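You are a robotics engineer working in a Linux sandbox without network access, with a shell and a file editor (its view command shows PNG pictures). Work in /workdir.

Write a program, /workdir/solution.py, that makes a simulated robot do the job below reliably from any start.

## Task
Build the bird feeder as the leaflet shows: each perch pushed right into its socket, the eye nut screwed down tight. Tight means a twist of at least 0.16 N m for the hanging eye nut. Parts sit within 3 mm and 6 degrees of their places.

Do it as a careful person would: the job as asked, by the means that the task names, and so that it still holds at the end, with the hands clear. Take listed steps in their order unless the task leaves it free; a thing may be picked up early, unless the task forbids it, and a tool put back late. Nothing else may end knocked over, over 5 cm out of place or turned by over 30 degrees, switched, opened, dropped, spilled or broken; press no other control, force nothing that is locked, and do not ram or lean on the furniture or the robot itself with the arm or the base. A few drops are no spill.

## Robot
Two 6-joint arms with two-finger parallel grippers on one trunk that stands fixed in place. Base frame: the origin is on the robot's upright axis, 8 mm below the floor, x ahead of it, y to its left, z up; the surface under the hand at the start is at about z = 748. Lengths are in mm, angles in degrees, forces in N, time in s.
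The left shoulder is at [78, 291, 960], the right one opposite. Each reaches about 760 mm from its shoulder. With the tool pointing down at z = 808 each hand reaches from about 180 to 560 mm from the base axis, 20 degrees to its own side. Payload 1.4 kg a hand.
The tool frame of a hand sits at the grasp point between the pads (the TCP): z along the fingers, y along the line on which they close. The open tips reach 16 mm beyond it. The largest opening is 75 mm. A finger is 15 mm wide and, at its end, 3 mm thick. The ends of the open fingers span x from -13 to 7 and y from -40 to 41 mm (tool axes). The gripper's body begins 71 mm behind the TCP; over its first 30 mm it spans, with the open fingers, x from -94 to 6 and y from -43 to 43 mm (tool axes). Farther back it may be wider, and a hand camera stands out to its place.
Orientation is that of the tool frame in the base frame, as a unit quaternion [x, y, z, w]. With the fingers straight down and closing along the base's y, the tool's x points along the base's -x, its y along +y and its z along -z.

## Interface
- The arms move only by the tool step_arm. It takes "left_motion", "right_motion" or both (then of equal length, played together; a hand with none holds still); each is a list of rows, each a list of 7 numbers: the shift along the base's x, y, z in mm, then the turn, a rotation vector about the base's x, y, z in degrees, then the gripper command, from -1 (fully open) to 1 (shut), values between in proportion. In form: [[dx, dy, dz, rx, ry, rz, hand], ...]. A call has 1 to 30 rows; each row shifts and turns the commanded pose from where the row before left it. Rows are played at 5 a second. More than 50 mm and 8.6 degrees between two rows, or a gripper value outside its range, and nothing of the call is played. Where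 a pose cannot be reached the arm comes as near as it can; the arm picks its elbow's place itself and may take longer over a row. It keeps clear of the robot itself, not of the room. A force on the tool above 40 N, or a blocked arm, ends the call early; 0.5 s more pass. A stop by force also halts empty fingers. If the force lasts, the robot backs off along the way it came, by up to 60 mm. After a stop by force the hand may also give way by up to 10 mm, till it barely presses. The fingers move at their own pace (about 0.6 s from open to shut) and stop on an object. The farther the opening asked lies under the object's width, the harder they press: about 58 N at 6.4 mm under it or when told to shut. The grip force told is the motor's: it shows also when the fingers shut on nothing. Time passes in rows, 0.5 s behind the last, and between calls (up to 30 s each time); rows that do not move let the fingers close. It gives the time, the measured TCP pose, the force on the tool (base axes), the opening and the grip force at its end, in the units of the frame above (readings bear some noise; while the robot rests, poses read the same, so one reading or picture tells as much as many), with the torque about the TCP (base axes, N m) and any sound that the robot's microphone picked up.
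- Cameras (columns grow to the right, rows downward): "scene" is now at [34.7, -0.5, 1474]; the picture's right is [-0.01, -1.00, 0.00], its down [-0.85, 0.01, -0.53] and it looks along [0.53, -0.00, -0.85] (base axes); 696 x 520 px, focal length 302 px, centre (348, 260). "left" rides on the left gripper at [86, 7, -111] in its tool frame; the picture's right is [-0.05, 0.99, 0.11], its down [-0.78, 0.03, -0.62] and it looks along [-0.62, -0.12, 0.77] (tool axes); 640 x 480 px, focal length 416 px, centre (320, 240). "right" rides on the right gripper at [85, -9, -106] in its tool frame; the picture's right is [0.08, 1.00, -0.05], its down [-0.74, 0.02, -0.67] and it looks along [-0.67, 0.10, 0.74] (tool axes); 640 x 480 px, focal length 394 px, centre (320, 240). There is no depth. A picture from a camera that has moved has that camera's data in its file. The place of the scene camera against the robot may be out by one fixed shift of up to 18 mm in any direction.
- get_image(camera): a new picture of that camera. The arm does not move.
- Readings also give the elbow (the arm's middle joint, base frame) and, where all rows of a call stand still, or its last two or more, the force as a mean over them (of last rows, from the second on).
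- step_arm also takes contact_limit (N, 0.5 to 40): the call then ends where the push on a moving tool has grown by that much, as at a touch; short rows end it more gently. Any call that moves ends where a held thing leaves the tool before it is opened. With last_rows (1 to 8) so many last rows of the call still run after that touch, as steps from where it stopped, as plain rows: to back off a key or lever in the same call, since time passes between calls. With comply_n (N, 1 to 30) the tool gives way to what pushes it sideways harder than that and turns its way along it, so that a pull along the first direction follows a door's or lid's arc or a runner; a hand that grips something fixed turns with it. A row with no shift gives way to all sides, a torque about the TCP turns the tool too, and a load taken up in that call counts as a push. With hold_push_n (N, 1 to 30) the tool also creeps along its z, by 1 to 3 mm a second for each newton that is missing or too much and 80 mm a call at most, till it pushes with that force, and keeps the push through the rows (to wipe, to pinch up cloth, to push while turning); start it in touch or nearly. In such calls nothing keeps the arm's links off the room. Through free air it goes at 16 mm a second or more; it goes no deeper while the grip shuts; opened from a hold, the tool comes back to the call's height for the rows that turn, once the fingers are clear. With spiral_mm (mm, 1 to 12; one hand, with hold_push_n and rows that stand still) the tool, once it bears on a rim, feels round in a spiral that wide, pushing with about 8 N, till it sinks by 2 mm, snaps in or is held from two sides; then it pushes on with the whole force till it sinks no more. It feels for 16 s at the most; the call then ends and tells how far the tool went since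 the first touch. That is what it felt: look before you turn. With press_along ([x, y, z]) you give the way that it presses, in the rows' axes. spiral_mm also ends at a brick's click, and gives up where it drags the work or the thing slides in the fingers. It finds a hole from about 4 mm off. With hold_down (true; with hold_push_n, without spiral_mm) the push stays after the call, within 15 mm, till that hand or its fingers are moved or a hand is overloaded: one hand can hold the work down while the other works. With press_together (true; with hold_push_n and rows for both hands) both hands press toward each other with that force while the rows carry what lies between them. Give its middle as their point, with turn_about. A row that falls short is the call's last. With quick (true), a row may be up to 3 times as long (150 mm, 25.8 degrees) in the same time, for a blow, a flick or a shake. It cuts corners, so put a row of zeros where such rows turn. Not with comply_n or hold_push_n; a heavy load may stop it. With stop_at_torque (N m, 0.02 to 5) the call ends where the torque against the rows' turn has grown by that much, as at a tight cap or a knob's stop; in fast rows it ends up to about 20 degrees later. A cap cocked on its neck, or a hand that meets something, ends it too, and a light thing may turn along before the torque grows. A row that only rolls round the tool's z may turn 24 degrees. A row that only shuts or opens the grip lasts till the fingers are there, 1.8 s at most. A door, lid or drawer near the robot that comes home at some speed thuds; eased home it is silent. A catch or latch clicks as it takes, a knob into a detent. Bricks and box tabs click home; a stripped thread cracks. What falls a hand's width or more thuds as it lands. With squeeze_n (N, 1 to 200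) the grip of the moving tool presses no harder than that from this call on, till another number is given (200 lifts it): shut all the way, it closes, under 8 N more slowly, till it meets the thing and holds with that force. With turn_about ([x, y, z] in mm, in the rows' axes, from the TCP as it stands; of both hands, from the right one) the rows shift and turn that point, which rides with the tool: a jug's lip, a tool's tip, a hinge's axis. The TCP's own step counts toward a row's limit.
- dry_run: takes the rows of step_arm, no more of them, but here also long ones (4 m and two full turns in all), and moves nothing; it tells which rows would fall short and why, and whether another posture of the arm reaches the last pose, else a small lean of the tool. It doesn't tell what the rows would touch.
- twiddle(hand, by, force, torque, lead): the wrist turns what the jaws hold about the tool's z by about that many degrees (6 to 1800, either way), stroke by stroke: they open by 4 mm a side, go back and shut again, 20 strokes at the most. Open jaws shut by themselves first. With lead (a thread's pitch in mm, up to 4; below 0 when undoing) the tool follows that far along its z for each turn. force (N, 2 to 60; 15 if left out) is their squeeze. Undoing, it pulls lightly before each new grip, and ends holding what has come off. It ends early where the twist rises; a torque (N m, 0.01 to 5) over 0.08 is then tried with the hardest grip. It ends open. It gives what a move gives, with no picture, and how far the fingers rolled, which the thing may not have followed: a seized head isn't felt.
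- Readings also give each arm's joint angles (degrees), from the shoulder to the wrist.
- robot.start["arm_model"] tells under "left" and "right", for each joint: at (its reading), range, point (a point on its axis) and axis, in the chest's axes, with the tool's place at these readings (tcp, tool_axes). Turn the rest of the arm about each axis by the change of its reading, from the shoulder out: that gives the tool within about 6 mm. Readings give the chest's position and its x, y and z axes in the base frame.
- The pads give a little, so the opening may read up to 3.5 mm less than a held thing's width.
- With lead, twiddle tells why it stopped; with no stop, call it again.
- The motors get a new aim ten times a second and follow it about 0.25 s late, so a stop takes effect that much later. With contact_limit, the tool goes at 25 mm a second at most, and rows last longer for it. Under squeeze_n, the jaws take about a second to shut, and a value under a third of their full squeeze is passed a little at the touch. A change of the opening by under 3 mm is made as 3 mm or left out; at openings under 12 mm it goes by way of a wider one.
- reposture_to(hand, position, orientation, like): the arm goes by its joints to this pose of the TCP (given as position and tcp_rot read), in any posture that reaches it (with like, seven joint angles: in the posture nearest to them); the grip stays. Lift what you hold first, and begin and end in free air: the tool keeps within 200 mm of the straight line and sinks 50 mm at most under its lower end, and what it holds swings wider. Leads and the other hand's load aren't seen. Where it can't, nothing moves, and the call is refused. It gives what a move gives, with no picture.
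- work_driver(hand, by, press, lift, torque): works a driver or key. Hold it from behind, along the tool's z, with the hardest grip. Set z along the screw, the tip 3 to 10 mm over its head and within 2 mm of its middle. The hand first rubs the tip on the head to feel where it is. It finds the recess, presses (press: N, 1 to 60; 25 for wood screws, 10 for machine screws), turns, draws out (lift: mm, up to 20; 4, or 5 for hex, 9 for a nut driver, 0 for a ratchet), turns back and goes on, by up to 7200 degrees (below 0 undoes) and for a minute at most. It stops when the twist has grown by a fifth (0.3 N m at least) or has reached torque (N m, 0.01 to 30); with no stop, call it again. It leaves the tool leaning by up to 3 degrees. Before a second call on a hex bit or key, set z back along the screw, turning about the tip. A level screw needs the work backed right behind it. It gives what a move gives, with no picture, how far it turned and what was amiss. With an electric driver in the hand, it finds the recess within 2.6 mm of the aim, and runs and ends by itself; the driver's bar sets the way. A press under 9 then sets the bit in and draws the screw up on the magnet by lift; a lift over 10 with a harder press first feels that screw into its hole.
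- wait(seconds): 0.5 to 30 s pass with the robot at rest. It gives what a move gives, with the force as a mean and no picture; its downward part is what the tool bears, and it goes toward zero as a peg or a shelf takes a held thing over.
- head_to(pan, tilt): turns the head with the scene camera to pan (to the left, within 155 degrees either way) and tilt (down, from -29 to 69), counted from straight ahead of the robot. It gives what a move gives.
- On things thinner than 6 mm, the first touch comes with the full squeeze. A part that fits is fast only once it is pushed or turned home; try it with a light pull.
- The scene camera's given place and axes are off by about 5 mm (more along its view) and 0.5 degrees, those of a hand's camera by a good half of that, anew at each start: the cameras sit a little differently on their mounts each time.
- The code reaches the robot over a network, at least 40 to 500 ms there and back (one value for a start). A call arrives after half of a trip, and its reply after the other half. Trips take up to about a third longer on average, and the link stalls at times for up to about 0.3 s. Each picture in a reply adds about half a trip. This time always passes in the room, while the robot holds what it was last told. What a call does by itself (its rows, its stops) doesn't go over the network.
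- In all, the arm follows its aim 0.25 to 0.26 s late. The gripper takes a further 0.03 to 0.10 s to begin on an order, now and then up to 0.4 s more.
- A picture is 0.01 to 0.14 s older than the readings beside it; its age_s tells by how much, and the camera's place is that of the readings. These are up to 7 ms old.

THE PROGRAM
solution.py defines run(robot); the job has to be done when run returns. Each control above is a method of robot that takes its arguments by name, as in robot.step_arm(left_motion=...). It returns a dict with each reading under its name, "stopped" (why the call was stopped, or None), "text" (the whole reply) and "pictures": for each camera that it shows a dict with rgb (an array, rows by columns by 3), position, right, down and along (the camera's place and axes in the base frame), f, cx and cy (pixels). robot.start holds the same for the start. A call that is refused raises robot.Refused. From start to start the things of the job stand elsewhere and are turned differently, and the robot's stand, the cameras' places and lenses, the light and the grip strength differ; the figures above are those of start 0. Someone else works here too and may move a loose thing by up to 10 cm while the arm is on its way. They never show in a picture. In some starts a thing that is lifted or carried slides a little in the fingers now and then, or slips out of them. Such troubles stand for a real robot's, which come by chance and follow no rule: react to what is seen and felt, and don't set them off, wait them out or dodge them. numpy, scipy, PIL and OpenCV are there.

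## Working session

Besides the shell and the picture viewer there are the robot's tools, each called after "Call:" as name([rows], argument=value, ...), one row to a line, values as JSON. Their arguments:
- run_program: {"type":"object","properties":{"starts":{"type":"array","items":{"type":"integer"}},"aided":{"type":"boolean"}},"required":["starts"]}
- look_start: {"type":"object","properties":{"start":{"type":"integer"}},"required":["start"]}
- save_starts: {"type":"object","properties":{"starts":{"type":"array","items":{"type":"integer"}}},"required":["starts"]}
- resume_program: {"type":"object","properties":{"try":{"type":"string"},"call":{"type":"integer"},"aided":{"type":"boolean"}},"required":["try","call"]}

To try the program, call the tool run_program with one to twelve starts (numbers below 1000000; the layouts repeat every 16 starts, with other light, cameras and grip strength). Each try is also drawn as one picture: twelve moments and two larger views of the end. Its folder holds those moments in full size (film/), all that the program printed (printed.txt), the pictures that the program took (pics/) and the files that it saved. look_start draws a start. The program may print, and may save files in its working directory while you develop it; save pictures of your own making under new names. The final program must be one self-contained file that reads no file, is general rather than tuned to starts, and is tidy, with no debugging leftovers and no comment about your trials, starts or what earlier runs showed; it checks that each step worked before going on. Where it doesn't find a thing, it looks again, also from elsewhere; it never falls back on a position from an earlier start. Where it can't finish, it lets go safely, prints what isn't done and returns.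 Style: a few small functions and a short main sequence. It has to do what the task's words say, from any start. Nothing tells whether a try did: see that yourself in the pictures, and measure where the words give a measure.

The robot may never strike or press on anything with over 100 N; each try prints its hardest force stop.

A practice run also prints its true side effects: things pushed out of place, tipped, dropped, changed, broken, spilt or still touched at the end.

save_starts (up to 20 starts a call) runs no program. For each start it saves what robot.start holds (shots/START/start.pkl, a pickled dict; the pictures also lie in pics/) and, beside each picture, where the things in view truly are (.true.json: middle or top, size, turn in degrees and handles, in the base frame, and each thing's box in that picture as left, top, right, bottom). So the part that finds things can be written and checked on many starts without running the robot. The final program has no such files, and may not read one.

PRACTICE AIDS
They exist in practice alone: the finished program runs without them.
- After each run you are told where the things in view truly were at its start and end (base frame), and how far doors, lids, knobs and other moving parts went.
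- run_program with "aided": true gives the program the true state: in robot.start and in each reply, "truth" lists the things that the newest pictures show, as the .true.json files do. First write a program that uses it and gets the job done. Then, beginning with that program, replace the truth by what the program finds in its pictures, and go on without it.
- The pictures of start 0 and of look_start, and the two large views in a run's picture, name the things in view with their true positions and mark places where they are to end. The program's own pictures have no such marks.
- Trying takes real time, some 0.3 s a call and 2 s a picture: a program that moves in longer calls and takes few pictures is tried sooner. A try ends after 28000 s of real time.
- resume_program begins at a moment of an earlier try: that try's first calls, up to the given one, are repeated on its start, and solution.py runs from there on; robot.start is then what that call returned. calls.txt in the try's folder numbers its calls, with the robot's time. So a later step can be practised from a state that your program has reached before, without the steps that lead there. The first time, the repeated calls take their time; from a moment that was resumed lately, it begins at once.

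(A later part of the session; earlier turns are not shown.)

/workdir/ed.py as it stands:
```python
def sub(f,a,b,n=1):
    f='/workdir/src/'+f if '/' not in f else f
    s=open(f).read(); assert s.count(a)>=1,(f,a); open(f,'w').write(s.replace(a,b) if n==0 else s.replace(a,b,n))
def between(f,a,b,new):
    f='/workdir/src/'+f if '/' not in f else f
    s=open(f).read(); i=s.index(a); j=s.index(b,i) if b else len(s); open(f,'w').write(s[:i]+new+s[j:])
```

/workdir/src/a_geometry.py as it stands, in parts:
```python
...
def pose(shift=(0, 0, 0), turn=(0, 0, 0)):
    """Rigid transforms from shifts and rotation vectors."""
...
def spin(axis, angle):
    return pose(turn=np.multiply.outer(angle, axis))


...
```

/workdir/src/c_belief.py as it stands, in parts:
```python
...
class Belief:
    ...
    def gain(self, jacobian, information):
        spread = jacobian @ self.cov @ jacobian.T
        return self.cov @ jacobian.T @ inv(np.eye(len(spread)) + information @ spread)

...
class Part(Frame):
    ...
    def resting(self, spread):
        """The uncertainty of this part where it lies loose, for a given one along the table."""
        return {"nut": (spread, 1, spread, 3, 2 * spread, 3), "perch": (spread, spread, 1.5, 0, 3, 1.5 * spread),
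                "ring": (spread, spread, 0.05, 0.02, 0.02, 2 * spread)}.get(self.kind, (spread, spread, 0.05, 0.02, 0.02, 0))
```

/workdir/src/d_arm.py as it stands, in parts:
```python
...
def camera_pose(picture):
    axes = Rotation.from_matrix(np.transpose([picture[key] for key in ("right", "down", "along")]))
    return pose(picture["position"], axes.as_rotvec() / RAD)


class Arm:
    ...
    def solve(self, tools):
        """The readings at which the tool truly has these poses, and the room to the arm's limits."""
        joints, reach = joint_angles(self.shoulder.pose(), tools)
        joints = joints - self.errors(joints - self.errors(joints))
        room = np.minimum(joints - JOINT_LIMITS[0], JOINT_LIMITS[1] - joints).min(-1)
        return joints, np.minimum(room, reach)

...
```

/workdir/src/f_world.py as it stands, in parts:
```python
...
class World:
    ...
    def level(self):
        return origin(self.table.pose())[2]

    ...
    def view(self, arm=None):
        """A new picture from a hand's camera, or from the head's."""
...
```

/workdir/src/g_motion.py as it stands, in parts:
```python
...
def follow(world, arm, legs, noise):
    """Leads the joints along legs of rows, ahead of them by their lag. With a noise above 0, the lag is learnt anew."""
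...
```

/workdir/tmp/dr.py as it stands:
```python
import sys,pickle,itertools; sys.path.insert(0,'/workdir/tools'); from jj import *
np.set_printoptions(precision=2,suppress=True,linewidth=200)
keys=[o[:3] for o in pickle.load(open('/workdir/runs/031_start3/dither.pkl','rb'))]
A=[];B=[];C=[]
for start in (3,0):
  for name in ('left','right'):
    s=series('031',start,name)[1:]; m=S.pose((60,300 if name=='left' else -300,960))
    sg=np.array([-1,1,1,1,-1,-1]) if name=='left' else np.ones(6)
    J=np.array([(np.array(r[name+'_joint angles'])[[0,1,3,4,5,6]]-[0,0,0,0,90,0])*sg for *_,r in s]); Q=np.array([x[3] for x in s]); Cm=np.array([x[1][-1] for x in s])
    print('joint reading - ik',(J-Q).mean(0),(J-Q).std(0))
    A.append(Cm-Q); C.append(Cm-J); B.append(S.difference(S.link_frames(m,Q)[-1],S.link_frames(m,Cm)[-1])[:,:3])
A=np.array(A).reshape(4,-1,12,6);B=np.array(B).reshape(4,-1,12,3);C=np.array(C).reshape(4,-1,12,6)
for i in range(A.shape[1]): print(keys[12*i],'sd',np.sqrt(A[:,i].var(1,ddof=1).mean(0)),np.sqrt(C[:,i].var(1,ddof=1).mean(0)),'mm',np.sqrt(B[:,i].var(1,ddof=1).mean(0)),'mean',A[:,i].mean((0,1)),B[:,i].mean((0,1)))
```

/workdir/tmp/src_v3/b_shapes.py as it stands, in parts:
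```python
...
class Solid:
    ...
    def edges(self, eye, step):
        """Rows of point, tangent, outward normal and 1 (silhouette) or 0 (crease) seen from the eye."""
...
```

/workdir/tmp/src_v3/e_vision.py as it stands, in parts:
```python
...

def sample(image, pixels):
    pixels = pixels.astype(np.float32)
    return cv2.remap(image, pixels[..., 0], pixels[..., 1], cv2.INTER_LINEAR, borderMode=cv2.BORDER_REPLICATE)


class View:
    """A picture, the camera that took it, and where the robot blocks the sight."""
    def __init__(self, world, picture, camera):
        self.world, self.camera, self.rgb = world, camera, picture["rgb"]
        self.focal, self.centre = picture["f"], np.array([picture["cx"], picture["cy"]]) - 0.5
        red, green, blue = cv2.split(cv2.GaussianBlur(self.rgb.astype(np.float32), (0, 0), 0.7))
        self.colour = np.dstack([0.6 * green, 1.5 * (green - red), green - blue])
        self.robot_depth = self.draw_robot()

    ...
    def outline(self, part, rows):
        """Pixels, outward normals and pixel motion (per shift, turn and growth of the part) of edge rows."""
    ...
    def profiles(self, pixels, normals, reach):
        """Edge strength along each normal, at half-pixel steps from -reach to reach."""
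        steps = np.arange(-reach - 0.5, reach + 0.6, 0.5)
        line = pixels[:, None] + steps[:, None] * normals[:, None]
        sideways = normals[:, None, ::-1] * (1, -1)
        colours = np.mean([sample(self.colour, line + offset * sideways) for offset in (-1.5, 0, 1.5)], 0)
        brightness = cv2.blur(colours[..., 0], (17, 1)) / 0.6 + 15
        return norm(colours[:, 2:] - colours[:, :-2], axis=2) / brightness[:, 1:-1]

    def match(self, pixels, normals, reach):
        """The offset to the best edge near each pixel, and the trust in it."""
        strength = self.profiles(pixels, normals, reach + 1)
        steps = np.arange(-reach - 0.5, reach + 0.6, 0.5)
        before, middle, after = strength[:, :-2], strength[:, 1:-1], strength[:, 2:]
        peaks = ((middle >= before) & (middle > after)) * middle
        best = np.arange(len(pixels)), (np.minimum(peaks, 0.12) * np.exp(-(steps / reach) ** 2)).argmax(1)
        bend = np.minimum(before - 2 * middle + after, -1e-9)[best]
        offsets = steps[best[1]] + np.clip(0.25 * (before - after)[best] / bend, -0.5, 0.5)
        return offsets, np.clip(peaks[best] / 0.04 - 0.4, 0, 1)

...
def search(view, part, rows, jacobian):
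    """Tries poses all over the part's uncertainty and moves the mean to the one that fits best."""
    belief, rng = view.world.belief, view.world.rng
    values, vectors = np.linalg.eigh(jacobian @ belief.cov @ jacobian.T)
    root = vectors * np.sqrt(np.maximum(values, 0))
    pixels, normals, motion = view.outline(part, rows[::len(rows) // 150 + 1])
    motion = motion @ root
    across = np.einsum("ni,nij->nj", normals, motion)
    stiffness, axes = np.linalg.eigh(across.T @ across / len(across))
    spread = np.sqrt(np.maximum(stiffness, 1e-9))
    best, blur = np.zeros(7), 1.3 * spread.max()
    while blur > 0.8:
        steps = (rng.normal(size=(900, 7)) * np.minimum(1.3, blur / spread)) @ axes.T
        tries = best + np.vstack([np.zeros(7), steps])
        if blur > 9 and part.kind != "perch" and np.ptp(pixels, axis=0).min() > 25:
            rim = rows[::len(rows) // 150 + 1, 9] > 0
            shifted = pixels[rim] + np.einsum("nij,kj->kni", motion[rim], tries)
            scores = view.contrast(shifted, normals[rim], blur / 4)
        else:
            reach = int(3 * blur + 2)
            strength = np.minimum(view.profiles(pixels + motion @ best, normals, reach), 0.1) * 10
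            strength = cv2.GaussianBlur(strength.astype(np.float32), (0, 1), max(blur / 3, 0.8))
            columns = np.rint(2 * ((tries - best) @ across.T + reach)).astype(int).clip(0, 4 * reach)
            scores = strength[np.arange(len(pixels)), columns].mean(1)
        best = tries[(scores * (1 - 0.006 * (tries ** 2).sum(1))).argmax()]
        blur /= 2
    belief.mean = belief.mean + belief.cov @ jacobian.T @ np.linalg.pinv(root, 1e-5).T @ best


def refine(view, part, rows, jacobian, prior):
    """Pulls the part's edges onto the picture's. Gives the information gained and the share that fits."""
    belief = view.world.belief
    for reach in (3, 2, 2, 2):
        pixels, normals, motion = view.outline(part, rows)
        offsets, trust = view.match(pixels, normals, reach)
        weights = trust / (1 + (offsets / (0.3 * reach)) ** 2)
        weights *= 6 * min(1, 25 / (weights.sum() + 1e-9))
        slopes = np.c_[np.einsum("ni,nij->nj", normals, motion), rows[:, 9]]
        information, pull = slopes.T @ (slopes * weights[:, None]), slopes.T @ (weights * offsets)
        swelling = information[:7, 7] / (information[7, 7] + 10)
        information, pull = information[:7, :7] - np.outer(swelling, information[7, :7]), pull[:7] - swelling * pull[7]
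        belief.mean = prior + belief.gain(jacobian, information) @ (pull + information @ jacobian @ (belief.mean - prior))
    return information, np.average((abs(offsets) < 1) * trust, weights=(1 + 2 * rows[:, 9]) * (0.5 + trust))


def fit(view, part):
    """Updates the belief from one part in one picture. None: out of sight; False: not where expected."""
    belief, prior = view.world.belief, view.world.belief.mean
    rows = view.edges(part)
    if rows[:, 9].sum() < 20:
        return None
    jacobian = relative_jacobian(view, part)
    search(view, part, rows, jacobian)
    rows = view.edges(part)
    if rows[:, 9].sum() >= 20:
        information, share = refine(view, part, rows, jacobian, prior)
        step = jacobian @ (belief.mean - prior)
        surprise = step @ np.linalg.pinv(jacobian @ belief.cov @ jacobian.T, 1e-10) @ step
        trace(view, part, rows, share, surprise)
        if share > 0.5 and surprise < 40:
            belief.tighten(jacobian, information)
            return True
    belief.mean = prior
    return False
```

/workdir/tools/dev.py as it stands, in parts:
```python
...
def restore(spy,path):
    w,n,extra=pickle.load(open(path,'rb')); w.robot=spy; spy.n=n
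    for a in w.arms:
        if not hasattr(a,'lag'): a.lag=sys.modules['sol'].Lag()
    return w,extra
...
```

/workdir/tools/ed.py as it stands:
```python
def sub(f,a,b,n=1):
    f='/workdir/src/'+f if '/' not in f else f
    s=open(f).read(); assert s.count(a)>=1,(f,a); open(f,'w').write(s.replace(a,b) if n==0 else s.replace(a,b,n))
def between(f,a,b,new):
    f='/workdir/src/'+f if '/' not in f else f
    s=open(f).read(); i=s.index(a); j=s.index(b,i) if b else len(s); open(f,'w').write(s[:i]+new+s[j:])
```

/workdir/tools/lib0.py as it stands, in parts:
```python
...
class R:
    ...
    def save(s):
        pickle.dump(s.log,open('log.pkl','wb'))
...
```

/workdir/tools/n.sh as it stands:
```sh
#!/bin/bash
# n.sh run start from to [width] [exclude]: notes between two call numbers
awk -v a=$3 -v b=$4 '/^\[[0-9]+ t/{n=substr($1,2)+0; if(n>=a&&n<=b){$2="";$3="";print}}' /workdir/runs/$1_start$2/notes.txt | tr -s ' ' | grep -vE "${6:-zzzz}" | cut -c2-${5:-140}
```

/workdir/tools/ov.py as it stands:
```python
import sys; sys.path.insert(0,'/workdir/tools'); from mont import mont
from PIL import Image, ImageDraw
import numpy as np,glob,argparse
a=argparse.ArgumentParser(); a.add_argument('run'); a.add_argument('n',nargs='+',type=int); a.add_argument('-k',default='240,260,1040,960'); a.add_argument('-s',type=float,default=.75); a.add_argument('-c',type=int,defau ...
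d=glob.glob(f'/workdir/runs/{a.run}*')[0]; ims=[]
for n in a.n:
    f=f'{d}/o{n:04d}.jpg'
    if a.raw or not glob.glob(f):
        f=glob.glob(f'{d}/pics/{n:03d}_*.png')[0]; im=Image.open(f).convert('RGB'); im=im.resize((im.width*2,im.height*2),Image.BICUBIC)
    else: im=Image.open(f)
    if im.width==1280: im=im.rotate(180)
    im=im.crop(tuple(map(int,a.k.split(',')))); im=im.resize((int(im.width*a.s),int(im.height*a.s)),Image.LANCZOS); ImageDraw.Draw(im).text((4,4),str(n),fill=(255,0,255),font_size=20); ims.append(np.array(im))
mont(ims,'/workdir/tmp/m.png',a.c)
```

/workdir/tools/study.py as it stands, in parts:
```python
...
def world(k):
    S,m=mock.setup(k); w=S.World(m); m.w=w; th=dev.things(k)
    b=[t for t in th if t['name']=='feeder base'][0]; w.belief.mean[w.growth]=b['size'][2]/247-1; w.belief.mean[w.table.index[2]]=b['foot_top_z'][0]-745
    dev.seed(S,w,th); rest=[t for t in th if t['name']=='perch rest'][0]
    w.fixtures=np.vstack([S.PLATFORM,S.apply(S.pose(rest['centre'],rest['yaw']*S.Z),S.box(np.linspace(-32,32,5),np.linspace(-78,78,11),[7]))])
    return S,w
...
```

```bash
cd /workdir; sed -i 's/030/031/g' tmp/dr.py; python tmp/dr.py | tail -12 | cut -c1-190
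```

```text
((2, 0.8), 10, (2, 0)) sd [0.08 0.12 0.15 0.15 0.17 0.09] [0.08 0.12 0.14 0.14 0.17 0.09] mm [0.57 0.51 1.02] mean [-0.01 -0.13 -0.11  0.03  0.03  0.04] [-0.33  0.16 -1.69]
((2, 0.8), 10, (2, 1)) sd [0.1  0.14 0.19 0.21 0.16 0.1 ] [0.1  0.14 0.19 0.2  0.15 0.1 ] mm [0.67 0.57 1.15] mean [ 0.01 -0.08 -0.03 -0.01  0.09  0.05] [-0.11  0.15 -0.87]
((2, 0.8), 10, (2, 2)) sd [0.07 0.11 0.12 0.17 0.13 0.1 ] [0.07 0.12 0.13 0.15 0.11 0.09] mm [0.56 0.46 0.95] mean [-0.03 -0.11 -0.03 -0.1  -0.02  0.05] [-0.42  0.14 -1.46]
((2, 0.8), 10, (2, 3)) sd [0.1  0.13 0.19 0.16 0.16 0.11] [0.1  0.13 0.18 0.15 0.15 0.11] mm [0.71 0.6  0.94] mean [ 0.01 -0.09 -0.08 -0.06  0.02 -0.03] [-0.47 -0.02 -1.46]
((2.5, 1.2), 10, (2, 0)) sd [0.09 0.1  0.13 0.15 0.16 0.12] [0.1  0.1  0.14 0.14 0.16 0.12] mm [0.53 0.51 0.57] mean [ 0.02 -0.11 -0.06 -0.    0.14  0.06] [-0.23  0.17 -1.27]
((2.5, 0.8), 6, (2, 0)) sd [0.08 0.12 0.16 0.15 0.16 0.1 ] [0.08 0.12 0.14 0.17 0.16 0.09] mm [0.62 0.54 0.93] mean [-0.01 -0.14 -0.03 -0.05  0.05  0.07] [-0.24  0.15 -1.52]
((2, 0.8), 20, (2, 0)) sd [0.07 0.08 0.11 0.16 0.18 0.11] [0.08 0.08 0.1  0.13 0.17 0.11] mm [0.44 0.48 0.67] mean [-0.   -0.08 -0.11 -0.04  0.04  0.04] [-0.53  0.1  -1.5 ]
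((1.5, 0.6), 12, (4, 0)) sd [0.08 0.09 0.16 0.2  0.16 0.09] [0.07 0.09 0.13 0.16 0.15 0.1 ] mm [0.45 0.37 0.93] mean [-0.   -0.13 -0.06 -0.06  0.07  0.04] [-0.39  0.17 -1.59]
((1.5, 0.6), 12, (4, 1)) sd [0.08 0.1  0.13 0.18 0.17 0.12] [0.09 0.11 0.12 0.15 0.15 0.1 ] mm [0.59 0.45 0.97] mean [ 0.01 -0.14 -0.03 -0.03  0.05  0.03] [-0.18  0.01 -1.42]
((1.5, 0.6), 12, (4, 2)) sd [0.08 0.09 0.15 0.18 0.13 0.09] [0.08 0.09 0.14 0.16 0.12 0.09] mm [0.55 0.54 1.  ] mean [-0.04 -0.12 -0.08 -0.08 -0.05  0.04] [-0.55  0.11 -1.79]
((1.3, 0.6), 28, (4, 0)) sd [0.08 0.08 0.13 0.14 0.16 0.12] [0.08 0.08 0.12 0.13 0.15 0.12] mm [0.44 0.41 0.78] mean [-0.01 -0.12 -0.06 -0.02  0.04  0.01] [-0.31  0.17 -1.46]
((1.5, 0.7), 8, (4, 0)) sd [0.09 0.12 0.14 0.15 0.18 0.12] [0.08 0.12 0.11 0.13 0.17 0.11] mm [0.58 0.58 0.78] mean [ 0.01 -0.16 -0.03 -0.02  0.1   0.02] [-0.14  0.15 -1.52]
```

```bash
cd /workdir; python tools/ov.py 029_start9 81 83 66 -k 40,100,1240,960 -s 0.5; cp tmp/m.png tmp/m1.png; python tools/ov.py 029_start0 110 112 133 -k 40,100,1240,960 -s 0.5; python -c "
from PIL import Image
a,b=Image.open('tmp/m1.png'),Image.open('tmp/m.png'); c=Image.new('RGB',(a.width,a.height+b.height)); c.paste(a,(0,0)); c.paste(b,(0,a.height)); c.save('tmp/m.png')"; tools/n.sh 029 0 107 135; tools/n.sh 029 0 165 215 150 | head -42
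```

```text
107 look right base:0.93/2 ring:0.73/4
107 PLACED ring [-0.13 0.43 0.1 0.28 0.24 5.02]
107 CHECKPOINT lower_ring call 107
107 STEP first perch
107 PERCH 0 5.78 right
107 FETCH perch 2.99 right 79.43 54.59
109 look right base:0.82/2 roof:1.00/17 ring:0.71/1 ring:0.79/1 tube:0.56/2 perch:0.96/3 perch:0.94/14 perch:0.96/5 perch:0.94/6
111 look right perch:0.90/2
112 settle [-3.93 -1.33 -3.59 -0.71 0.28 -0.07]
113 settle [-2.29 -1.35 -1.84 -0.76 0.68 -0.03]
114 settle [-1.1 -0.56 -0.48 -0.29 0.34 -0.15]
115 grip perch 0.0 [ 0.63 0.35 1.37 0.4 -0.13 0.06]
117 TROUBLE the jaws missed the perch
131 PERCH 0 4.38 right
131 FETCH perch 5.28 right 68.73 49.73
133 look right base:0.82/1 roof:1.00/1 ring:0.67/1 ring:0.91/0 tube:0.65/1 tube:0.86/2 perch:0.49/0 perch:0.21/1 perch:0.33/4 perch:0.23/7
134 TROUBLE the perch is not where it was
165 PERCH 0 4.05 right
165 FETCH perch 4.99 right 63.3 49.73
167 look right base:0.79/1 roof:0.97/0 ring:0.75/0 ring:0.81/0 tube:0.58/0 tube:0.47/2 perch:0.43/2 perch:0.33/3 perch:0.47/5 perch:0.98/7
169 look right perch:0.93/2
170 settle [-3.36 -1.36 -2.99 -0.46 0.91 0.02]
171 settle [-1.53 -0.57 -0.13 -0.23 0.44 0. ]
172 grip perch 6.6 [-1.13 -0.42 -0.03 -0.26 0.44 0.03]
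174 look right perch:0.69/15
174 in hand True [ 5.23 -3.16 1.72 2.59 -2.44 -4.48]
175 stand by -30 300 20 0.55
177 look right base:0.80/6 ring:0.86/9 perch:0.67/1
178 look left base:0.88/2 ring:0.78/2 perch:0.31/2
180 look right base:0.69/2 ring:0.89/9 perch:0.70/4
181 look left base:0.87/0 ring:0.80/2 perch:0.38/5
183 look left base:0.79/2 roof:0.96/0 ring:0.72/2 perch:0.45/5
185 look left ring:0.78/3
186 settle [ 0.27 -0.16 0.71 -0.05 0.06 0.37]
187 grip ring 56.8 [-0.36 -0.1 0.28 -0.19 -0.11 0.21]
188 line up 0 gap 15.46 [ 5.25 0.45 -1.04] 1.33 False
189 line up 0 gap 14.79 [2.32 0.2 2.74] 1.32 False
190 line up 0 gap 14.62 [2.01 0.17 2.59] 1.47 False
191 line up 0 gap 14.3 [2.02 0.17 2.69] 1.28 False
192 line up 0 gap 14.29 [1.79 0.16 2.45] 1.47 False
193 line up 0 gap 14.3 [1.89 0.16 2.74] 1.44 False
194 line up 0 gap 14.11 [1.59 0.14 2.64] 1.44 False
195 line up 0 gap 14.12 [1.59 0.14 2.83] 1.42 False
196 line up 0 gap 14.12 [1.54 0.13 2.78] 1.49 False
197 line up 0 gap 14.02 [1.48 0.13 2.78] 1.49 False
198 line up 0 gap 13.93 [1.35 0.12 2.88] 1.55 False
199 line up 0 gap 13.9 [1.3 0.11 2.85] 1.45 False
200 line up 0 gap 13.82 [1.3 0.11 2.88] 1.54 False
201 line up 0 gap 13.83 [1.29 0.11 2.77] 1.49 False
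202 line up 0 gap 13.81 [1.23 0.11 2.93] 1.52 False
203 line up 0 gap 13.61 [1.27 0.11 2.84] 1.62 False
204 line up 0 gap 13.52 [1. 0.09 2.76] 1.52 False
205 line up 0 gap 13.54 [1. 0.09 3.12] 1.61 False
206 line up 0 gap 13.51 [0.84 0.07 2.98] 1.64 False
207 line up 0 gap 13.55 [0.83 0.07 2.92] 1.67 False
208 line up 0 gap 13.45 [0.77 0.07 3.02] 1.67 False
209 line up 0 gap 13.43 [0.69 0.06 3.01] 1.64 False
210 line up 0 gap 13.45 [0.81 0.07 3.15] 1.68 False
211 line up 0 gap 13.43 [0.71 0.06 3.15] 1.68 FalseTraceback (most recent call last):
  File "/workdir/tools/ov.py", line 9, in <module>
    f=glob.glob(f'{d}/pics/{n:03d}_*.png')[0]; im=Image.open(f).convert('RGB'); im=im.resize((im.width*2,im.height*2),Image.BICUBIC)
      ~~~~~~~~~~~~~~~~~~~~~~~~~~~~~~~~~~~~^^^
IndexError: list index out of range
```

View /workdir/tmp/m.png

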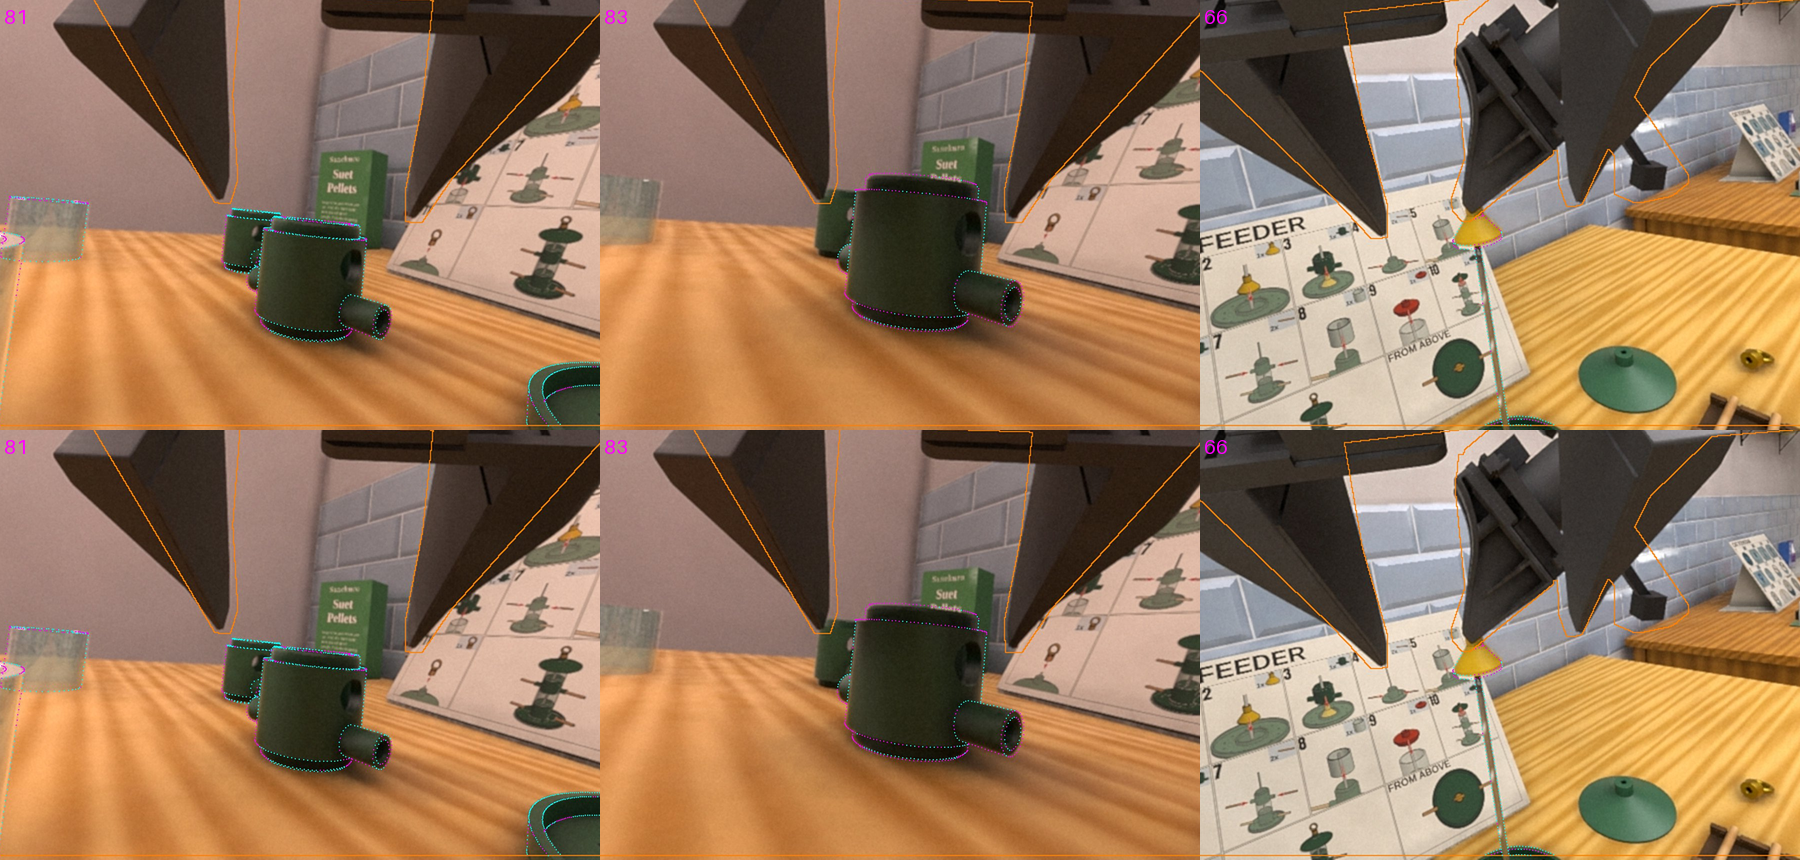

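```bash
cd /workdir; ls runs/029_start9/pics | head -4; ls runs/029_start9/pics | wc -l; cat > tools/refit.py <<'E'
import sys,pickle,glob,cv2; sys.path.insert(0,'/workdir/tools'); from jj import *
np.set_printoptions(precision=2,suppress=True,linewidth=200)
def pictures(d):
    for n,c,k,r in log(d):
        if c=='get_image':
            p=r['pictures'][k['camera']]; yield n,k['camera'],p
def viewof(w,d,n,name,p):
    p=dict(p,rgb=cv2.imread(glob.glob(f'{d}/pics/{n:03d}_*.png')[0])[...,::-1].copy())
    arm={a.name:a for a in w.arms}.get(name)
    if arm: arm.follow(S.camera_pose(p)@S.inv(arm.camera_mount))
    else: w.head.nominal=S.camera_pose(p)
    return S.View(w,p,arm.camera if arm else w.head)
E
cat > tmp/sw.py <<'E'
import sys; sys.path.insert(0,'/workdir/tools'); from refit import *
def prof(self,pixels,normals,reach):
    steps=np.arange(-reach-.5,reach+.6,.5); line=pixels[:,None]+steps[:,None]*normals[:,None]; sw=normals[:,None,::-1]*(1,-1)
    c=np.mean([S.sample(self.colour,line+o*sw) for o in(-1.5,0,1.5)],0); b=cv2.blur(c[...,0],(17,1))/.6+15
    if MODE[0] and reach<5: b=b*0+b.mean(1,keepdims=True)
    return S.norm(c[:,2:]-c[:,:-2],axis=2)/b[:,1:-1]
S.View.profiles=prof; MODE=[0]
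for start,ck,lo,hi in [(9,'cone',79,125),(0,'cone',71,76),(0,'lower_ring',105,112),(15,'cone',156,160),(15,'lower_ring',189,198),(3,'cone',95,100),(3,'lower_ring',127,134)]:
  d=f'/workdir/runs/029_start{start}'; res={}
  for n,name,p in pictures(d):
    if not(lo<=n<=hi) or name=='scene': continue
    w,_=dev.restore(type('x',(),{})(),f'{d}/ck_{ck}.pkl'); v=viewof(w,d,n,name,p)
    for part in w.parts:
        if part.kind not in('ring','base','roof'): continue
        MODE[0]=1; v=viewof(w,d,n,name,p)
        if not S.fit(v,part): continue
        rows=v.edges(part); rows=rows[rows[:,9]>0]
        if len(rows)<80: continue
        px,nm,mo=v.outline(part,rows); A=np.c_[np.einsum('ni,nij->nj',nm,mo)[:,:6],rows[:,9]]
        for mode,g in((0,1),(1,1),(1,1.6),(1,2.2)):
            MODE[0]=mode; lin=(v.rgb.astype(np.float32)/128)**g*128
            r,gr,b=cv2.split(cv2.GaussianBlur(lin,(0,0),.7)); v.colour=np.dstack([.6*gr,1.5*(gr-r),gr-b])
            off,tr=v.match(px,nm,2.5); wt=tr.copy()
            for _ in range(6):
                x=np.linalg.solve(A.T@(A*wt[:,None])+np.diag([3,3,3,3,3,3,.01]),A.T@(wt*off)); e=off-A@x; wt=tr/(1+(e/.6)**2)
            res.setdefault((name,mode,g),[]).append((x[-1],np.median(abs(e[tr>.5]))*1.48,np.mean((abs(e)<1)*tr)))
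  for name in('left','right'):
    if (name,0,1) in res: print(start,name,len(res[name,0,1]),*[f'{k[1:]}{np.mean(v,0)}' for k,v in res.items() if k[0]==name])
E
python tmp/sw.py
```

```text
000_left.json
000_left.png
000_right.json
000_right.png
110Traceback (most recent call last):
  File "/workdir/tmp/sw.py", line 12, in <module>
    w,_=dev.restore(type('x',(),{})(),f'{d}/ck_{ck}.pkl'); v=viewof(w,d,n,name,p)
                                                             ~~~~~~^^^^^^^^^^^^^^
  File "/workdir/tools/refit.py", line 8, in viewof
    p=dict(p,rgb=cv2.imread(glob.glob(f'{d}/pics/{n:03d}_*.png')[0])[...,::-1].copy())
                            ~~~~~~~~~~~~~~~~~~~~~~~~~~~~~~~~~~~~^^^
IndexError: list index out of range
```

```bash
cd /workdir; for s in 9 0 15 3; do ls runs/029_start$s/pics | grep png | tr '\n' ' ' | sed 's/.png//g; s/_right/r/g; s/_left/l/g; s/_scene/s/g'; echo; done; df -h /workdir | tail -1; du -sh runs
```

```text
000l 000r 000s 005s 007s 009s 011l 014l 016l 019l 021l 024l 028r 030r 033r 035r 038r 040r 046r 048r 053r 058r 059l 062r 063l 066r 067l 080r 082l 085r 086l 095l 096r 100r 102r 113s 115s 117s 123r 125r 136s 138s 140s 146r 148r 158s 160s 162s 167r 170r 180s 182s 184s 188r 190r 
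000l 000r 000s 005s 007s 009s 011l 013l 016l 018l 020l 023l 027r 029r 031r 034r 036r 038r 043l 045l 052l 057l 058r 061l 062r 068l 069r 073l 074r 083l 084r 087l 089l 094l 098l 099r 111l 112r 114l 115r 118l 119r 126l 127r 130r 132r 149s 151s 153s 157r 168s 170s 172s 176r 186s 188s 190s 194r 196r 202r 205r 206l 209r 210l 212l 214l 252r 256r 262s 264s 266s 271r 
000l 000r 000s 005s 007s 009s 011l 013l 016l 018l 020l 023l 027r 029r 031r 034r 036r 038r 043l 045l 050l 059l 063l 065l 070l 075l 076r 083l 084r 086l 087r 091l 092r 108l 109r 112l 113r 126l 127r 130l 131r 138l 139r 145l 146r 149l 150r 158l 159r 161l 162r 165l 166r 170l 171r 179l 180r 182l 184l 191l 196l 197r 207l 208r 211l 212r 219l 220r 225r 227r 233r 237r 238l 240r 241l 243l 245l 261r 265r 288s 290s 292s 296r 298r 305r 308r 309l 311r 312l 314l 316l 332r 
000l 000r 000s 005s 007s 009s 011l 013l 016l 018l 020l 023l 027r 029r 031r 034r 036r 038r 043l 045l 052l 057l 058r 073l 074r 076l 077r 081l 082r 086l 087r 091l 092r 095l 096r 100l 101r 110l 111r 114l 116l 122l 126l 127r 138l 139r 143l 144r 151l 152r 156l 158l 165l 169l 170r 172l 173r 175r 177r 189l 204l 213s 215s 217s 222l 225l 231l 235l 236r 238l 239r 241r 243r 255l 257l 264l 266l 281l 288s 290s 292s 
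/dev/vda        252G  2.1G   80G   3% /
430M	runs
```

```bash
cd /workdir; cat > tools/refit.py <<'E'
import sys,pickle,glob,cv2,os; sys.path.insert(0,'/workdir/tools'); from jj import *
np.set_printoptions(precision=2,suppress=True,linewidth=200)
def files(d): return [f for f in sorted(glob.glob(d+'/pics/*.png'),key=lambda f:int(os.path.basename(f).split('_')[0])) if '/000_' not in f]
def pictures(d):
    L=[(n,k['camera'],r['pictures'][k['camera']]) for n,c,k,r in log(d) if c=='get_image']
    return [(n,name,dict(p,file=f)) for (n,name,p),f in zip(L,files(d)[-len(L):])]
def viewof(w,name,p):
    p=dict(p,rgb=cv2.imread(p['file'])[...,::-1].copy())
    arm={a.name:a for a in w.arms}.get(name)
    if arm: arm.follow(S.camera_pose(p)@S.inv(arm.camera_mount))
    else: w.head.nominal=S.camera_pose(p)
    return S.View(w,p,arm.camera if arm else w.head)
E
sed -i 's/viewof(w,d,n,name,p)/viewof(w,name,p)/g' tmp/sw.py; python - <<'E'
from ed import *
sub('/workdir/tools/ov.py',"f=glob.glob(f'{d}/pics/{n:03d}_*.png')[0];","from refit import pictures; f=min(pictures(d),key=lambda x:abs(x[0]-n))[2]['file'];")
E
python tmp/sw.py
```

```text
9 right 11 (0, 1)[-0.47  0.52  0.84] (1, 1)[-0.35  0.48  0.87] (1, 1.6)[-0.21  0.44  0.9 ] (1, 2.2)[-0.13  0.45  0.9 ]
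0 left 4 (0, 1)[-0.01  0.42  0.86] (1, 1)[-0.    0.4   0.89] (1, 1.6)[0.03 0.38 0.91] (1, 2.2)[0.04 0.38 0.91]
0 left 3 (0, 1)[-0.11  0.25  0.89] (1, 1)[-0.04  0.23  0.89] (1, 1.6)[0.01 0.21 0.92] (1, 2.2)[0.06 0.2  0.92]
0 right 6 (0, 1)[-0.07  0.49  0.77] (1, 1)[-0.03  0.46  0.78] (1, 1.6)[0.02 0.39 0.8 ] (1, 2.2)[0.06 0.35 0.79]
15 left 2 (0, 1)[-0.23  0.47  0.9 ] (1, 1)[-0.13  0.42  0.9 ] (1, 1.6)[0.03 0.51 0.9 ] (1, 2.2)[0.12 0.52 0.89]
15 left 2 (0, 1)[-0.24  0.42  0.83] (1, 1)[-0.2   0.4   0.83] (1, 1.6)[-0.09  0.41  0.86] (1, 2.2)[-0.01  0.42  0.87]
15 right 5 (0, 1)[-0.18  0.26  0.8 ] (1, 1)[-0.15  0.24  0.8 ] (1, 1.6)[-0.03  0.2   0.81] (1, 2.2)[0.04 0.19 0.81]
3 left 4 (0, 1)[0.34 0.4  0.91] (1, 1)[0.33 0.4  0.91] (1, 1.6)[0.31 0.4  0.91] (1, 2.2)[0.28 0.43 0.89]
3 left 3 (0, 1)[-0.1   0.38  0.83] (1, 1)[-0.08  0.38  0.83] (1, 1.6)[-0.07  0.39  0.86] (1, 2.2)[-0.03  0.39  0.89]
3 right 2 (0, 1)[-0.06  0.42  0.84] (1, 1)[-0.01  0.39  0.84] (1, 1.6)[0.08 0.34 0.89] (1, 2.2)[0.11 0.34 0.89]
```

```bash
cd /workdir; cp -r src tmp/src_v4; python - <<'E'
from ed import *
sub('e_vision.py','''        red, green, blue = cv2.split(cv2.GaussianBlur(self.rgb.astype(np.float32), (0, 0), 0.7))
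        self.colour = np.dstack([0.6 * green, 1.5 * (green - red), green - blue])
''','''        self.light = cv2.GaussianBlur(self.rgb.astype(np.float32) ** 2, (0, 0), 0.7)
''')
between('e_vision.py','        colours = np.mean([sample(self.colour','    def match(','''        light = np.mean([sample(self.light, line + offset * sideways) for offset in (-1.5, 0, 1.5)], 0)
        change = (light[:, 2:] - light[:, :-2]) / (np.sqrt(cv2.blur(light, (35, 1)))[:, 1:-1] + 12) ** 2 / 2
        return norm(change @ EDGE_COLOURS.T, axis=2)

''')
sub('e_vision.py','''def sample(''','''EDGE_COLOURS = np.array([(0.2, 0.3, 0.1), (-1.5, 1.5, 0), (0, 1, -1)], np.float32)


def sample(''')
between('e_vision.py','def refine(','def fit(','''def refine(view, part, rows, jacobian, prior):
    """Pulls the part's edges onto the picture's. Gives the information gained and the share that fits.

    Blur may swell or shrink a silhouette by a part of a pixel, which is fitted along."""
    belief, swelling = view.world.belief, 0
    for reach in (3, 2, 2, 2):
        pixels, normals, motion = view.outline(part, rows)
        offsets, trust = view.match(pixels, normals, reach)
        misfits = offsets - swelling * rows[:, 9]
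        weights = trust / (1 + (misfits / (0.3 * reach)) ** 2)
        weights *= 6 * min(1, 25 / (weights.sum() + 1e-9))
        slopes = np.c_[np.einsum("ni,nij->nj", normals, motion), rows[:, 9]]
        normal, pulls = slopes.T @ (slopes * weights[:, None]), slopes.T @ (weights * offsets)
        coupling, before = normal[:7, 7] / (normal[7, 7] + 10), belief.mean
        information, pull = normal[:7, :7] - np.outer(coupling, normal[7, :7]), pulls[:7] - coupling * pulls[7]
        belief.mean = prior + belief.gain(jacobian, information) @ (pull + information @ jacobian @ (before - prior))
        swelling = pulls[7] / (normal[7, 7] + 10) - coupling @ jacobian @ (belief.mean - before)
    return information, np.average((abs(misfits) < 1) * trust, weights=(1 + 2 * rows[:, 9]) * (0.5 + trust))


''')
E
cat > tools/bench.py <<'E'
"""share of right fits vs fits at wrong places"""
import sys,copy; sys.path.insert(0,'/workdir/tools'); from refit import *
if len(sys.argv)>1: exec(open(sys.argv[1]).read(),S.__dict__)
last=[]; S.trace=lambda v,p,r,sh,su:last.append((sh,su)); T={};F={}; rng=np.random.default_rng(0)
for start,ck,lo,hi in [(9,'cone',79,125),(9,'mapping_the_table',1,40),(0,'mapping_the_table',1,38),(15,'mapping_the_table',1,36),(3,'mapping_the_table',1,38),(0,'lower_ring',105,112),(15,'lower_ring',189,198),(3,'lower_ring',127,134)]:
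  d=f'/workdir/runs/029_start{start}'
  for n,name,p in pictures(d):
    if not(lo<=n<=hi) or (name=='scene' and n>40): continue
    w,_=dev.restore(type('x',(),{})(),f'{d}/ck_{ck}.pkl')
    for a in w.arms: a.joints=np.array([95*(1 if a.name=='left' else -1),-10,100,70,0,0.])
    v=viewof(w,name,p)
    for part in w.parts:
        last.clear(); S.fit(v,part)
        if last: T.setdefault(part.kind,[]).append(last[0])
    for part in w.parts:
        keep=w.belief.mean.copy(),w.belief.cov.copy(),part.nominal,part.parent
        part.put(w.table,S.pose(S.spin(S.Z,rng.uniform(0,360))[:3,0]*rng.uniform(40,100))@part.pose(),part.resting(3)); last.clear(); S.fit(v,part)
        if last: F.setdefault(part.kind,[]).append(last[0])
        w.belief.mean,w.belief.cov,part.nominal,part.parent=keep
for k in T:
    t,f=np.array(T[k]),np.array(F[k]); print(f'{k:6}',len(t),'true',np.percentile(t[:,0],[3,10,50]),'surprise',np.percentile(t[:,1],[50,97]),'| false',np.percentile(f[:,0],[50,90,97]),'auc',round((t[:,:1]>f[:,0]).mean(),3))
E
export OMP_NUM_THREADS=1 OPENBLAS_NUM_THREADS=1; (python tools/bench.py tmp/src_v4/e_vision.py > tmp/b0.txt &  python tools/bench.py > tmp/b1.txt; wait); cat tmp/b0.txt; echo; cat tmp/b1.txt
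```

```text
base   58 true [0.72 0.73 0.8 ] surprise [ 0.89 12.36] | false [0.27 0.49 0.55] auc 1.0
ring   106 true [0.45 0.68 0.83] surprise [ 0.47 13.17] | false [0.3  0.46 0.55] auc 0.991
tube   89 true [0.39 0.5  0.73] surprise [ 0.87 10.81] | false [0.27 0.45 0.56] auc 0.98
roof   44 true [0.34 0.78 0.94] surprise [0.47 5.85] | false [0.26 0.43 0.49] auc 0.98
lid    30 true [0.64 0.71 0.85] surprise [0.28 1.92] | false [0.29 0.45 0.49] auc 1.0
cone   29 true [0.77 0.8  0.86] surprise [0.17 4.62] | false [0.26 0.38 0.43] auc 1.0
nut    42 true [0.49 0.65 0.81] surprise [1.16 9.69] | false [0.34 0.51 0.61] auc 0.985
perch  146 true [0.5  0.69 0.91] surprise [ 0.68 14.57] | false [0.53 0.81 0.94] auc 0.898

base   58 true [0.68 0.7  0.8 ] surprise [ 1.28 13.3 ] | false [0.3  0.47 0.56] auc 0.999
ring   106 true [0.64 0.75 0.82] surprise [ 0.62 12.48] | false [0.35 0.5  0.55] auc 0.988
tube   89 true [0.42 0.48 0.79] surprise [0.86 8.5 ] | false [0.32 0.5  0.58] auc 0.969
roof   44 true [0.34 0.74 0.91] surprise [0.6 8.5] | false [0.31 0.49 0.55] auc 0.969
lid    30 true [0.72 0.77 0.87] surprise [0.5  2.08] | false [0.38 0.55 0.56] auc 1.0
cone   29 true [0.7  0.73 0.83] surprise [0.72 8.2 ] | false [0.35 0.5  0.53] auc 0.999
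nut    42 true [0.6  0.65 0.79] surprise [2.01 8.64] | false [0.41 0.55 0.61] auc 0.988
perch  144 true [0.61 0.75 0.9 ] surprise [ 1.28 36.46] | false [0.65 0.88 1.  ] auc 0.862
```

```bash
cd /workdir; python - <<'E'
from ed import *
sub('e_vision.py','np.float32) ** 2, (0, 0), 0.7)','np.float32) ** GAMMA, (0, 0), 0.7)')
sub('e_vision.py','''        change = (light[:, 2:] - light[:, :-2]) / (np.sqrt(cv2.blur(light, (35, 1)))[:, 1:-1] + 12) ** 2 / 2
        return norm(change @ EDGE_COLOURS.T, axis=2)''','''        level = (cv2.blur(light, (35, 1)) ** (1 / GAMMA) + 15) ** GAMMA
        return norm((light[:, 2:] - light[:, :-2]) / level[:, 1:-1] @ EDGE_COLOURS.T, axis=2) / GAMMA''')
sub('e_vision.py','EDGE_COLOURS = np','GAMMA = 1.6\nEDGE_COLOURS = np')
E
export OMP_NUM_THREADS=1 OPENBLAS_NUM_THREADS=1; python tools/bench.py;  python tools/ov.py 029_start0 109 111 133 174 181 185 -k 40,100,1240,960 -s 0.5
```

```text
base   58 true [0.69 0.71 0.8 ] surprise [ 1.12 13.24] | false [0.31 0.49 0.56] auc 0.999
ring   106 true [0.64 0.75 0.83] surprise [ 0.54 13.33] | false [0.37 0.51 0.58] auc 0.987
tube   89 true [0.43 0.51 0.79] surprise [ 0.97 11.79] | false [0.33 0.47 0.59] auc 0.976
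roof   44 true [0.33 0.75 0.91] surprise [0.54 9.07] | false [0.3  0.5  0.56] auc 0.967
lid    30 true [0.71 0.77 0.89] surprise [0.43 2.8 ] | false [0.39 0.51 0.55] auc 1.0
cone   29 true [0.69 0.72 0.86] surprise [0.69 8.  ] | false [0.33 0.52 0.57] auc 1.0
nut    42 true [0.67 0.73 0.81] surprise [1.86 8.05] | false [0.44 0.56 0.61] auc 0.987
perch  145 true [0.55 0.74 0.91] surprise [ 0.97 40.45] | false [0.65 0.87 0.98] auc 0.865
```

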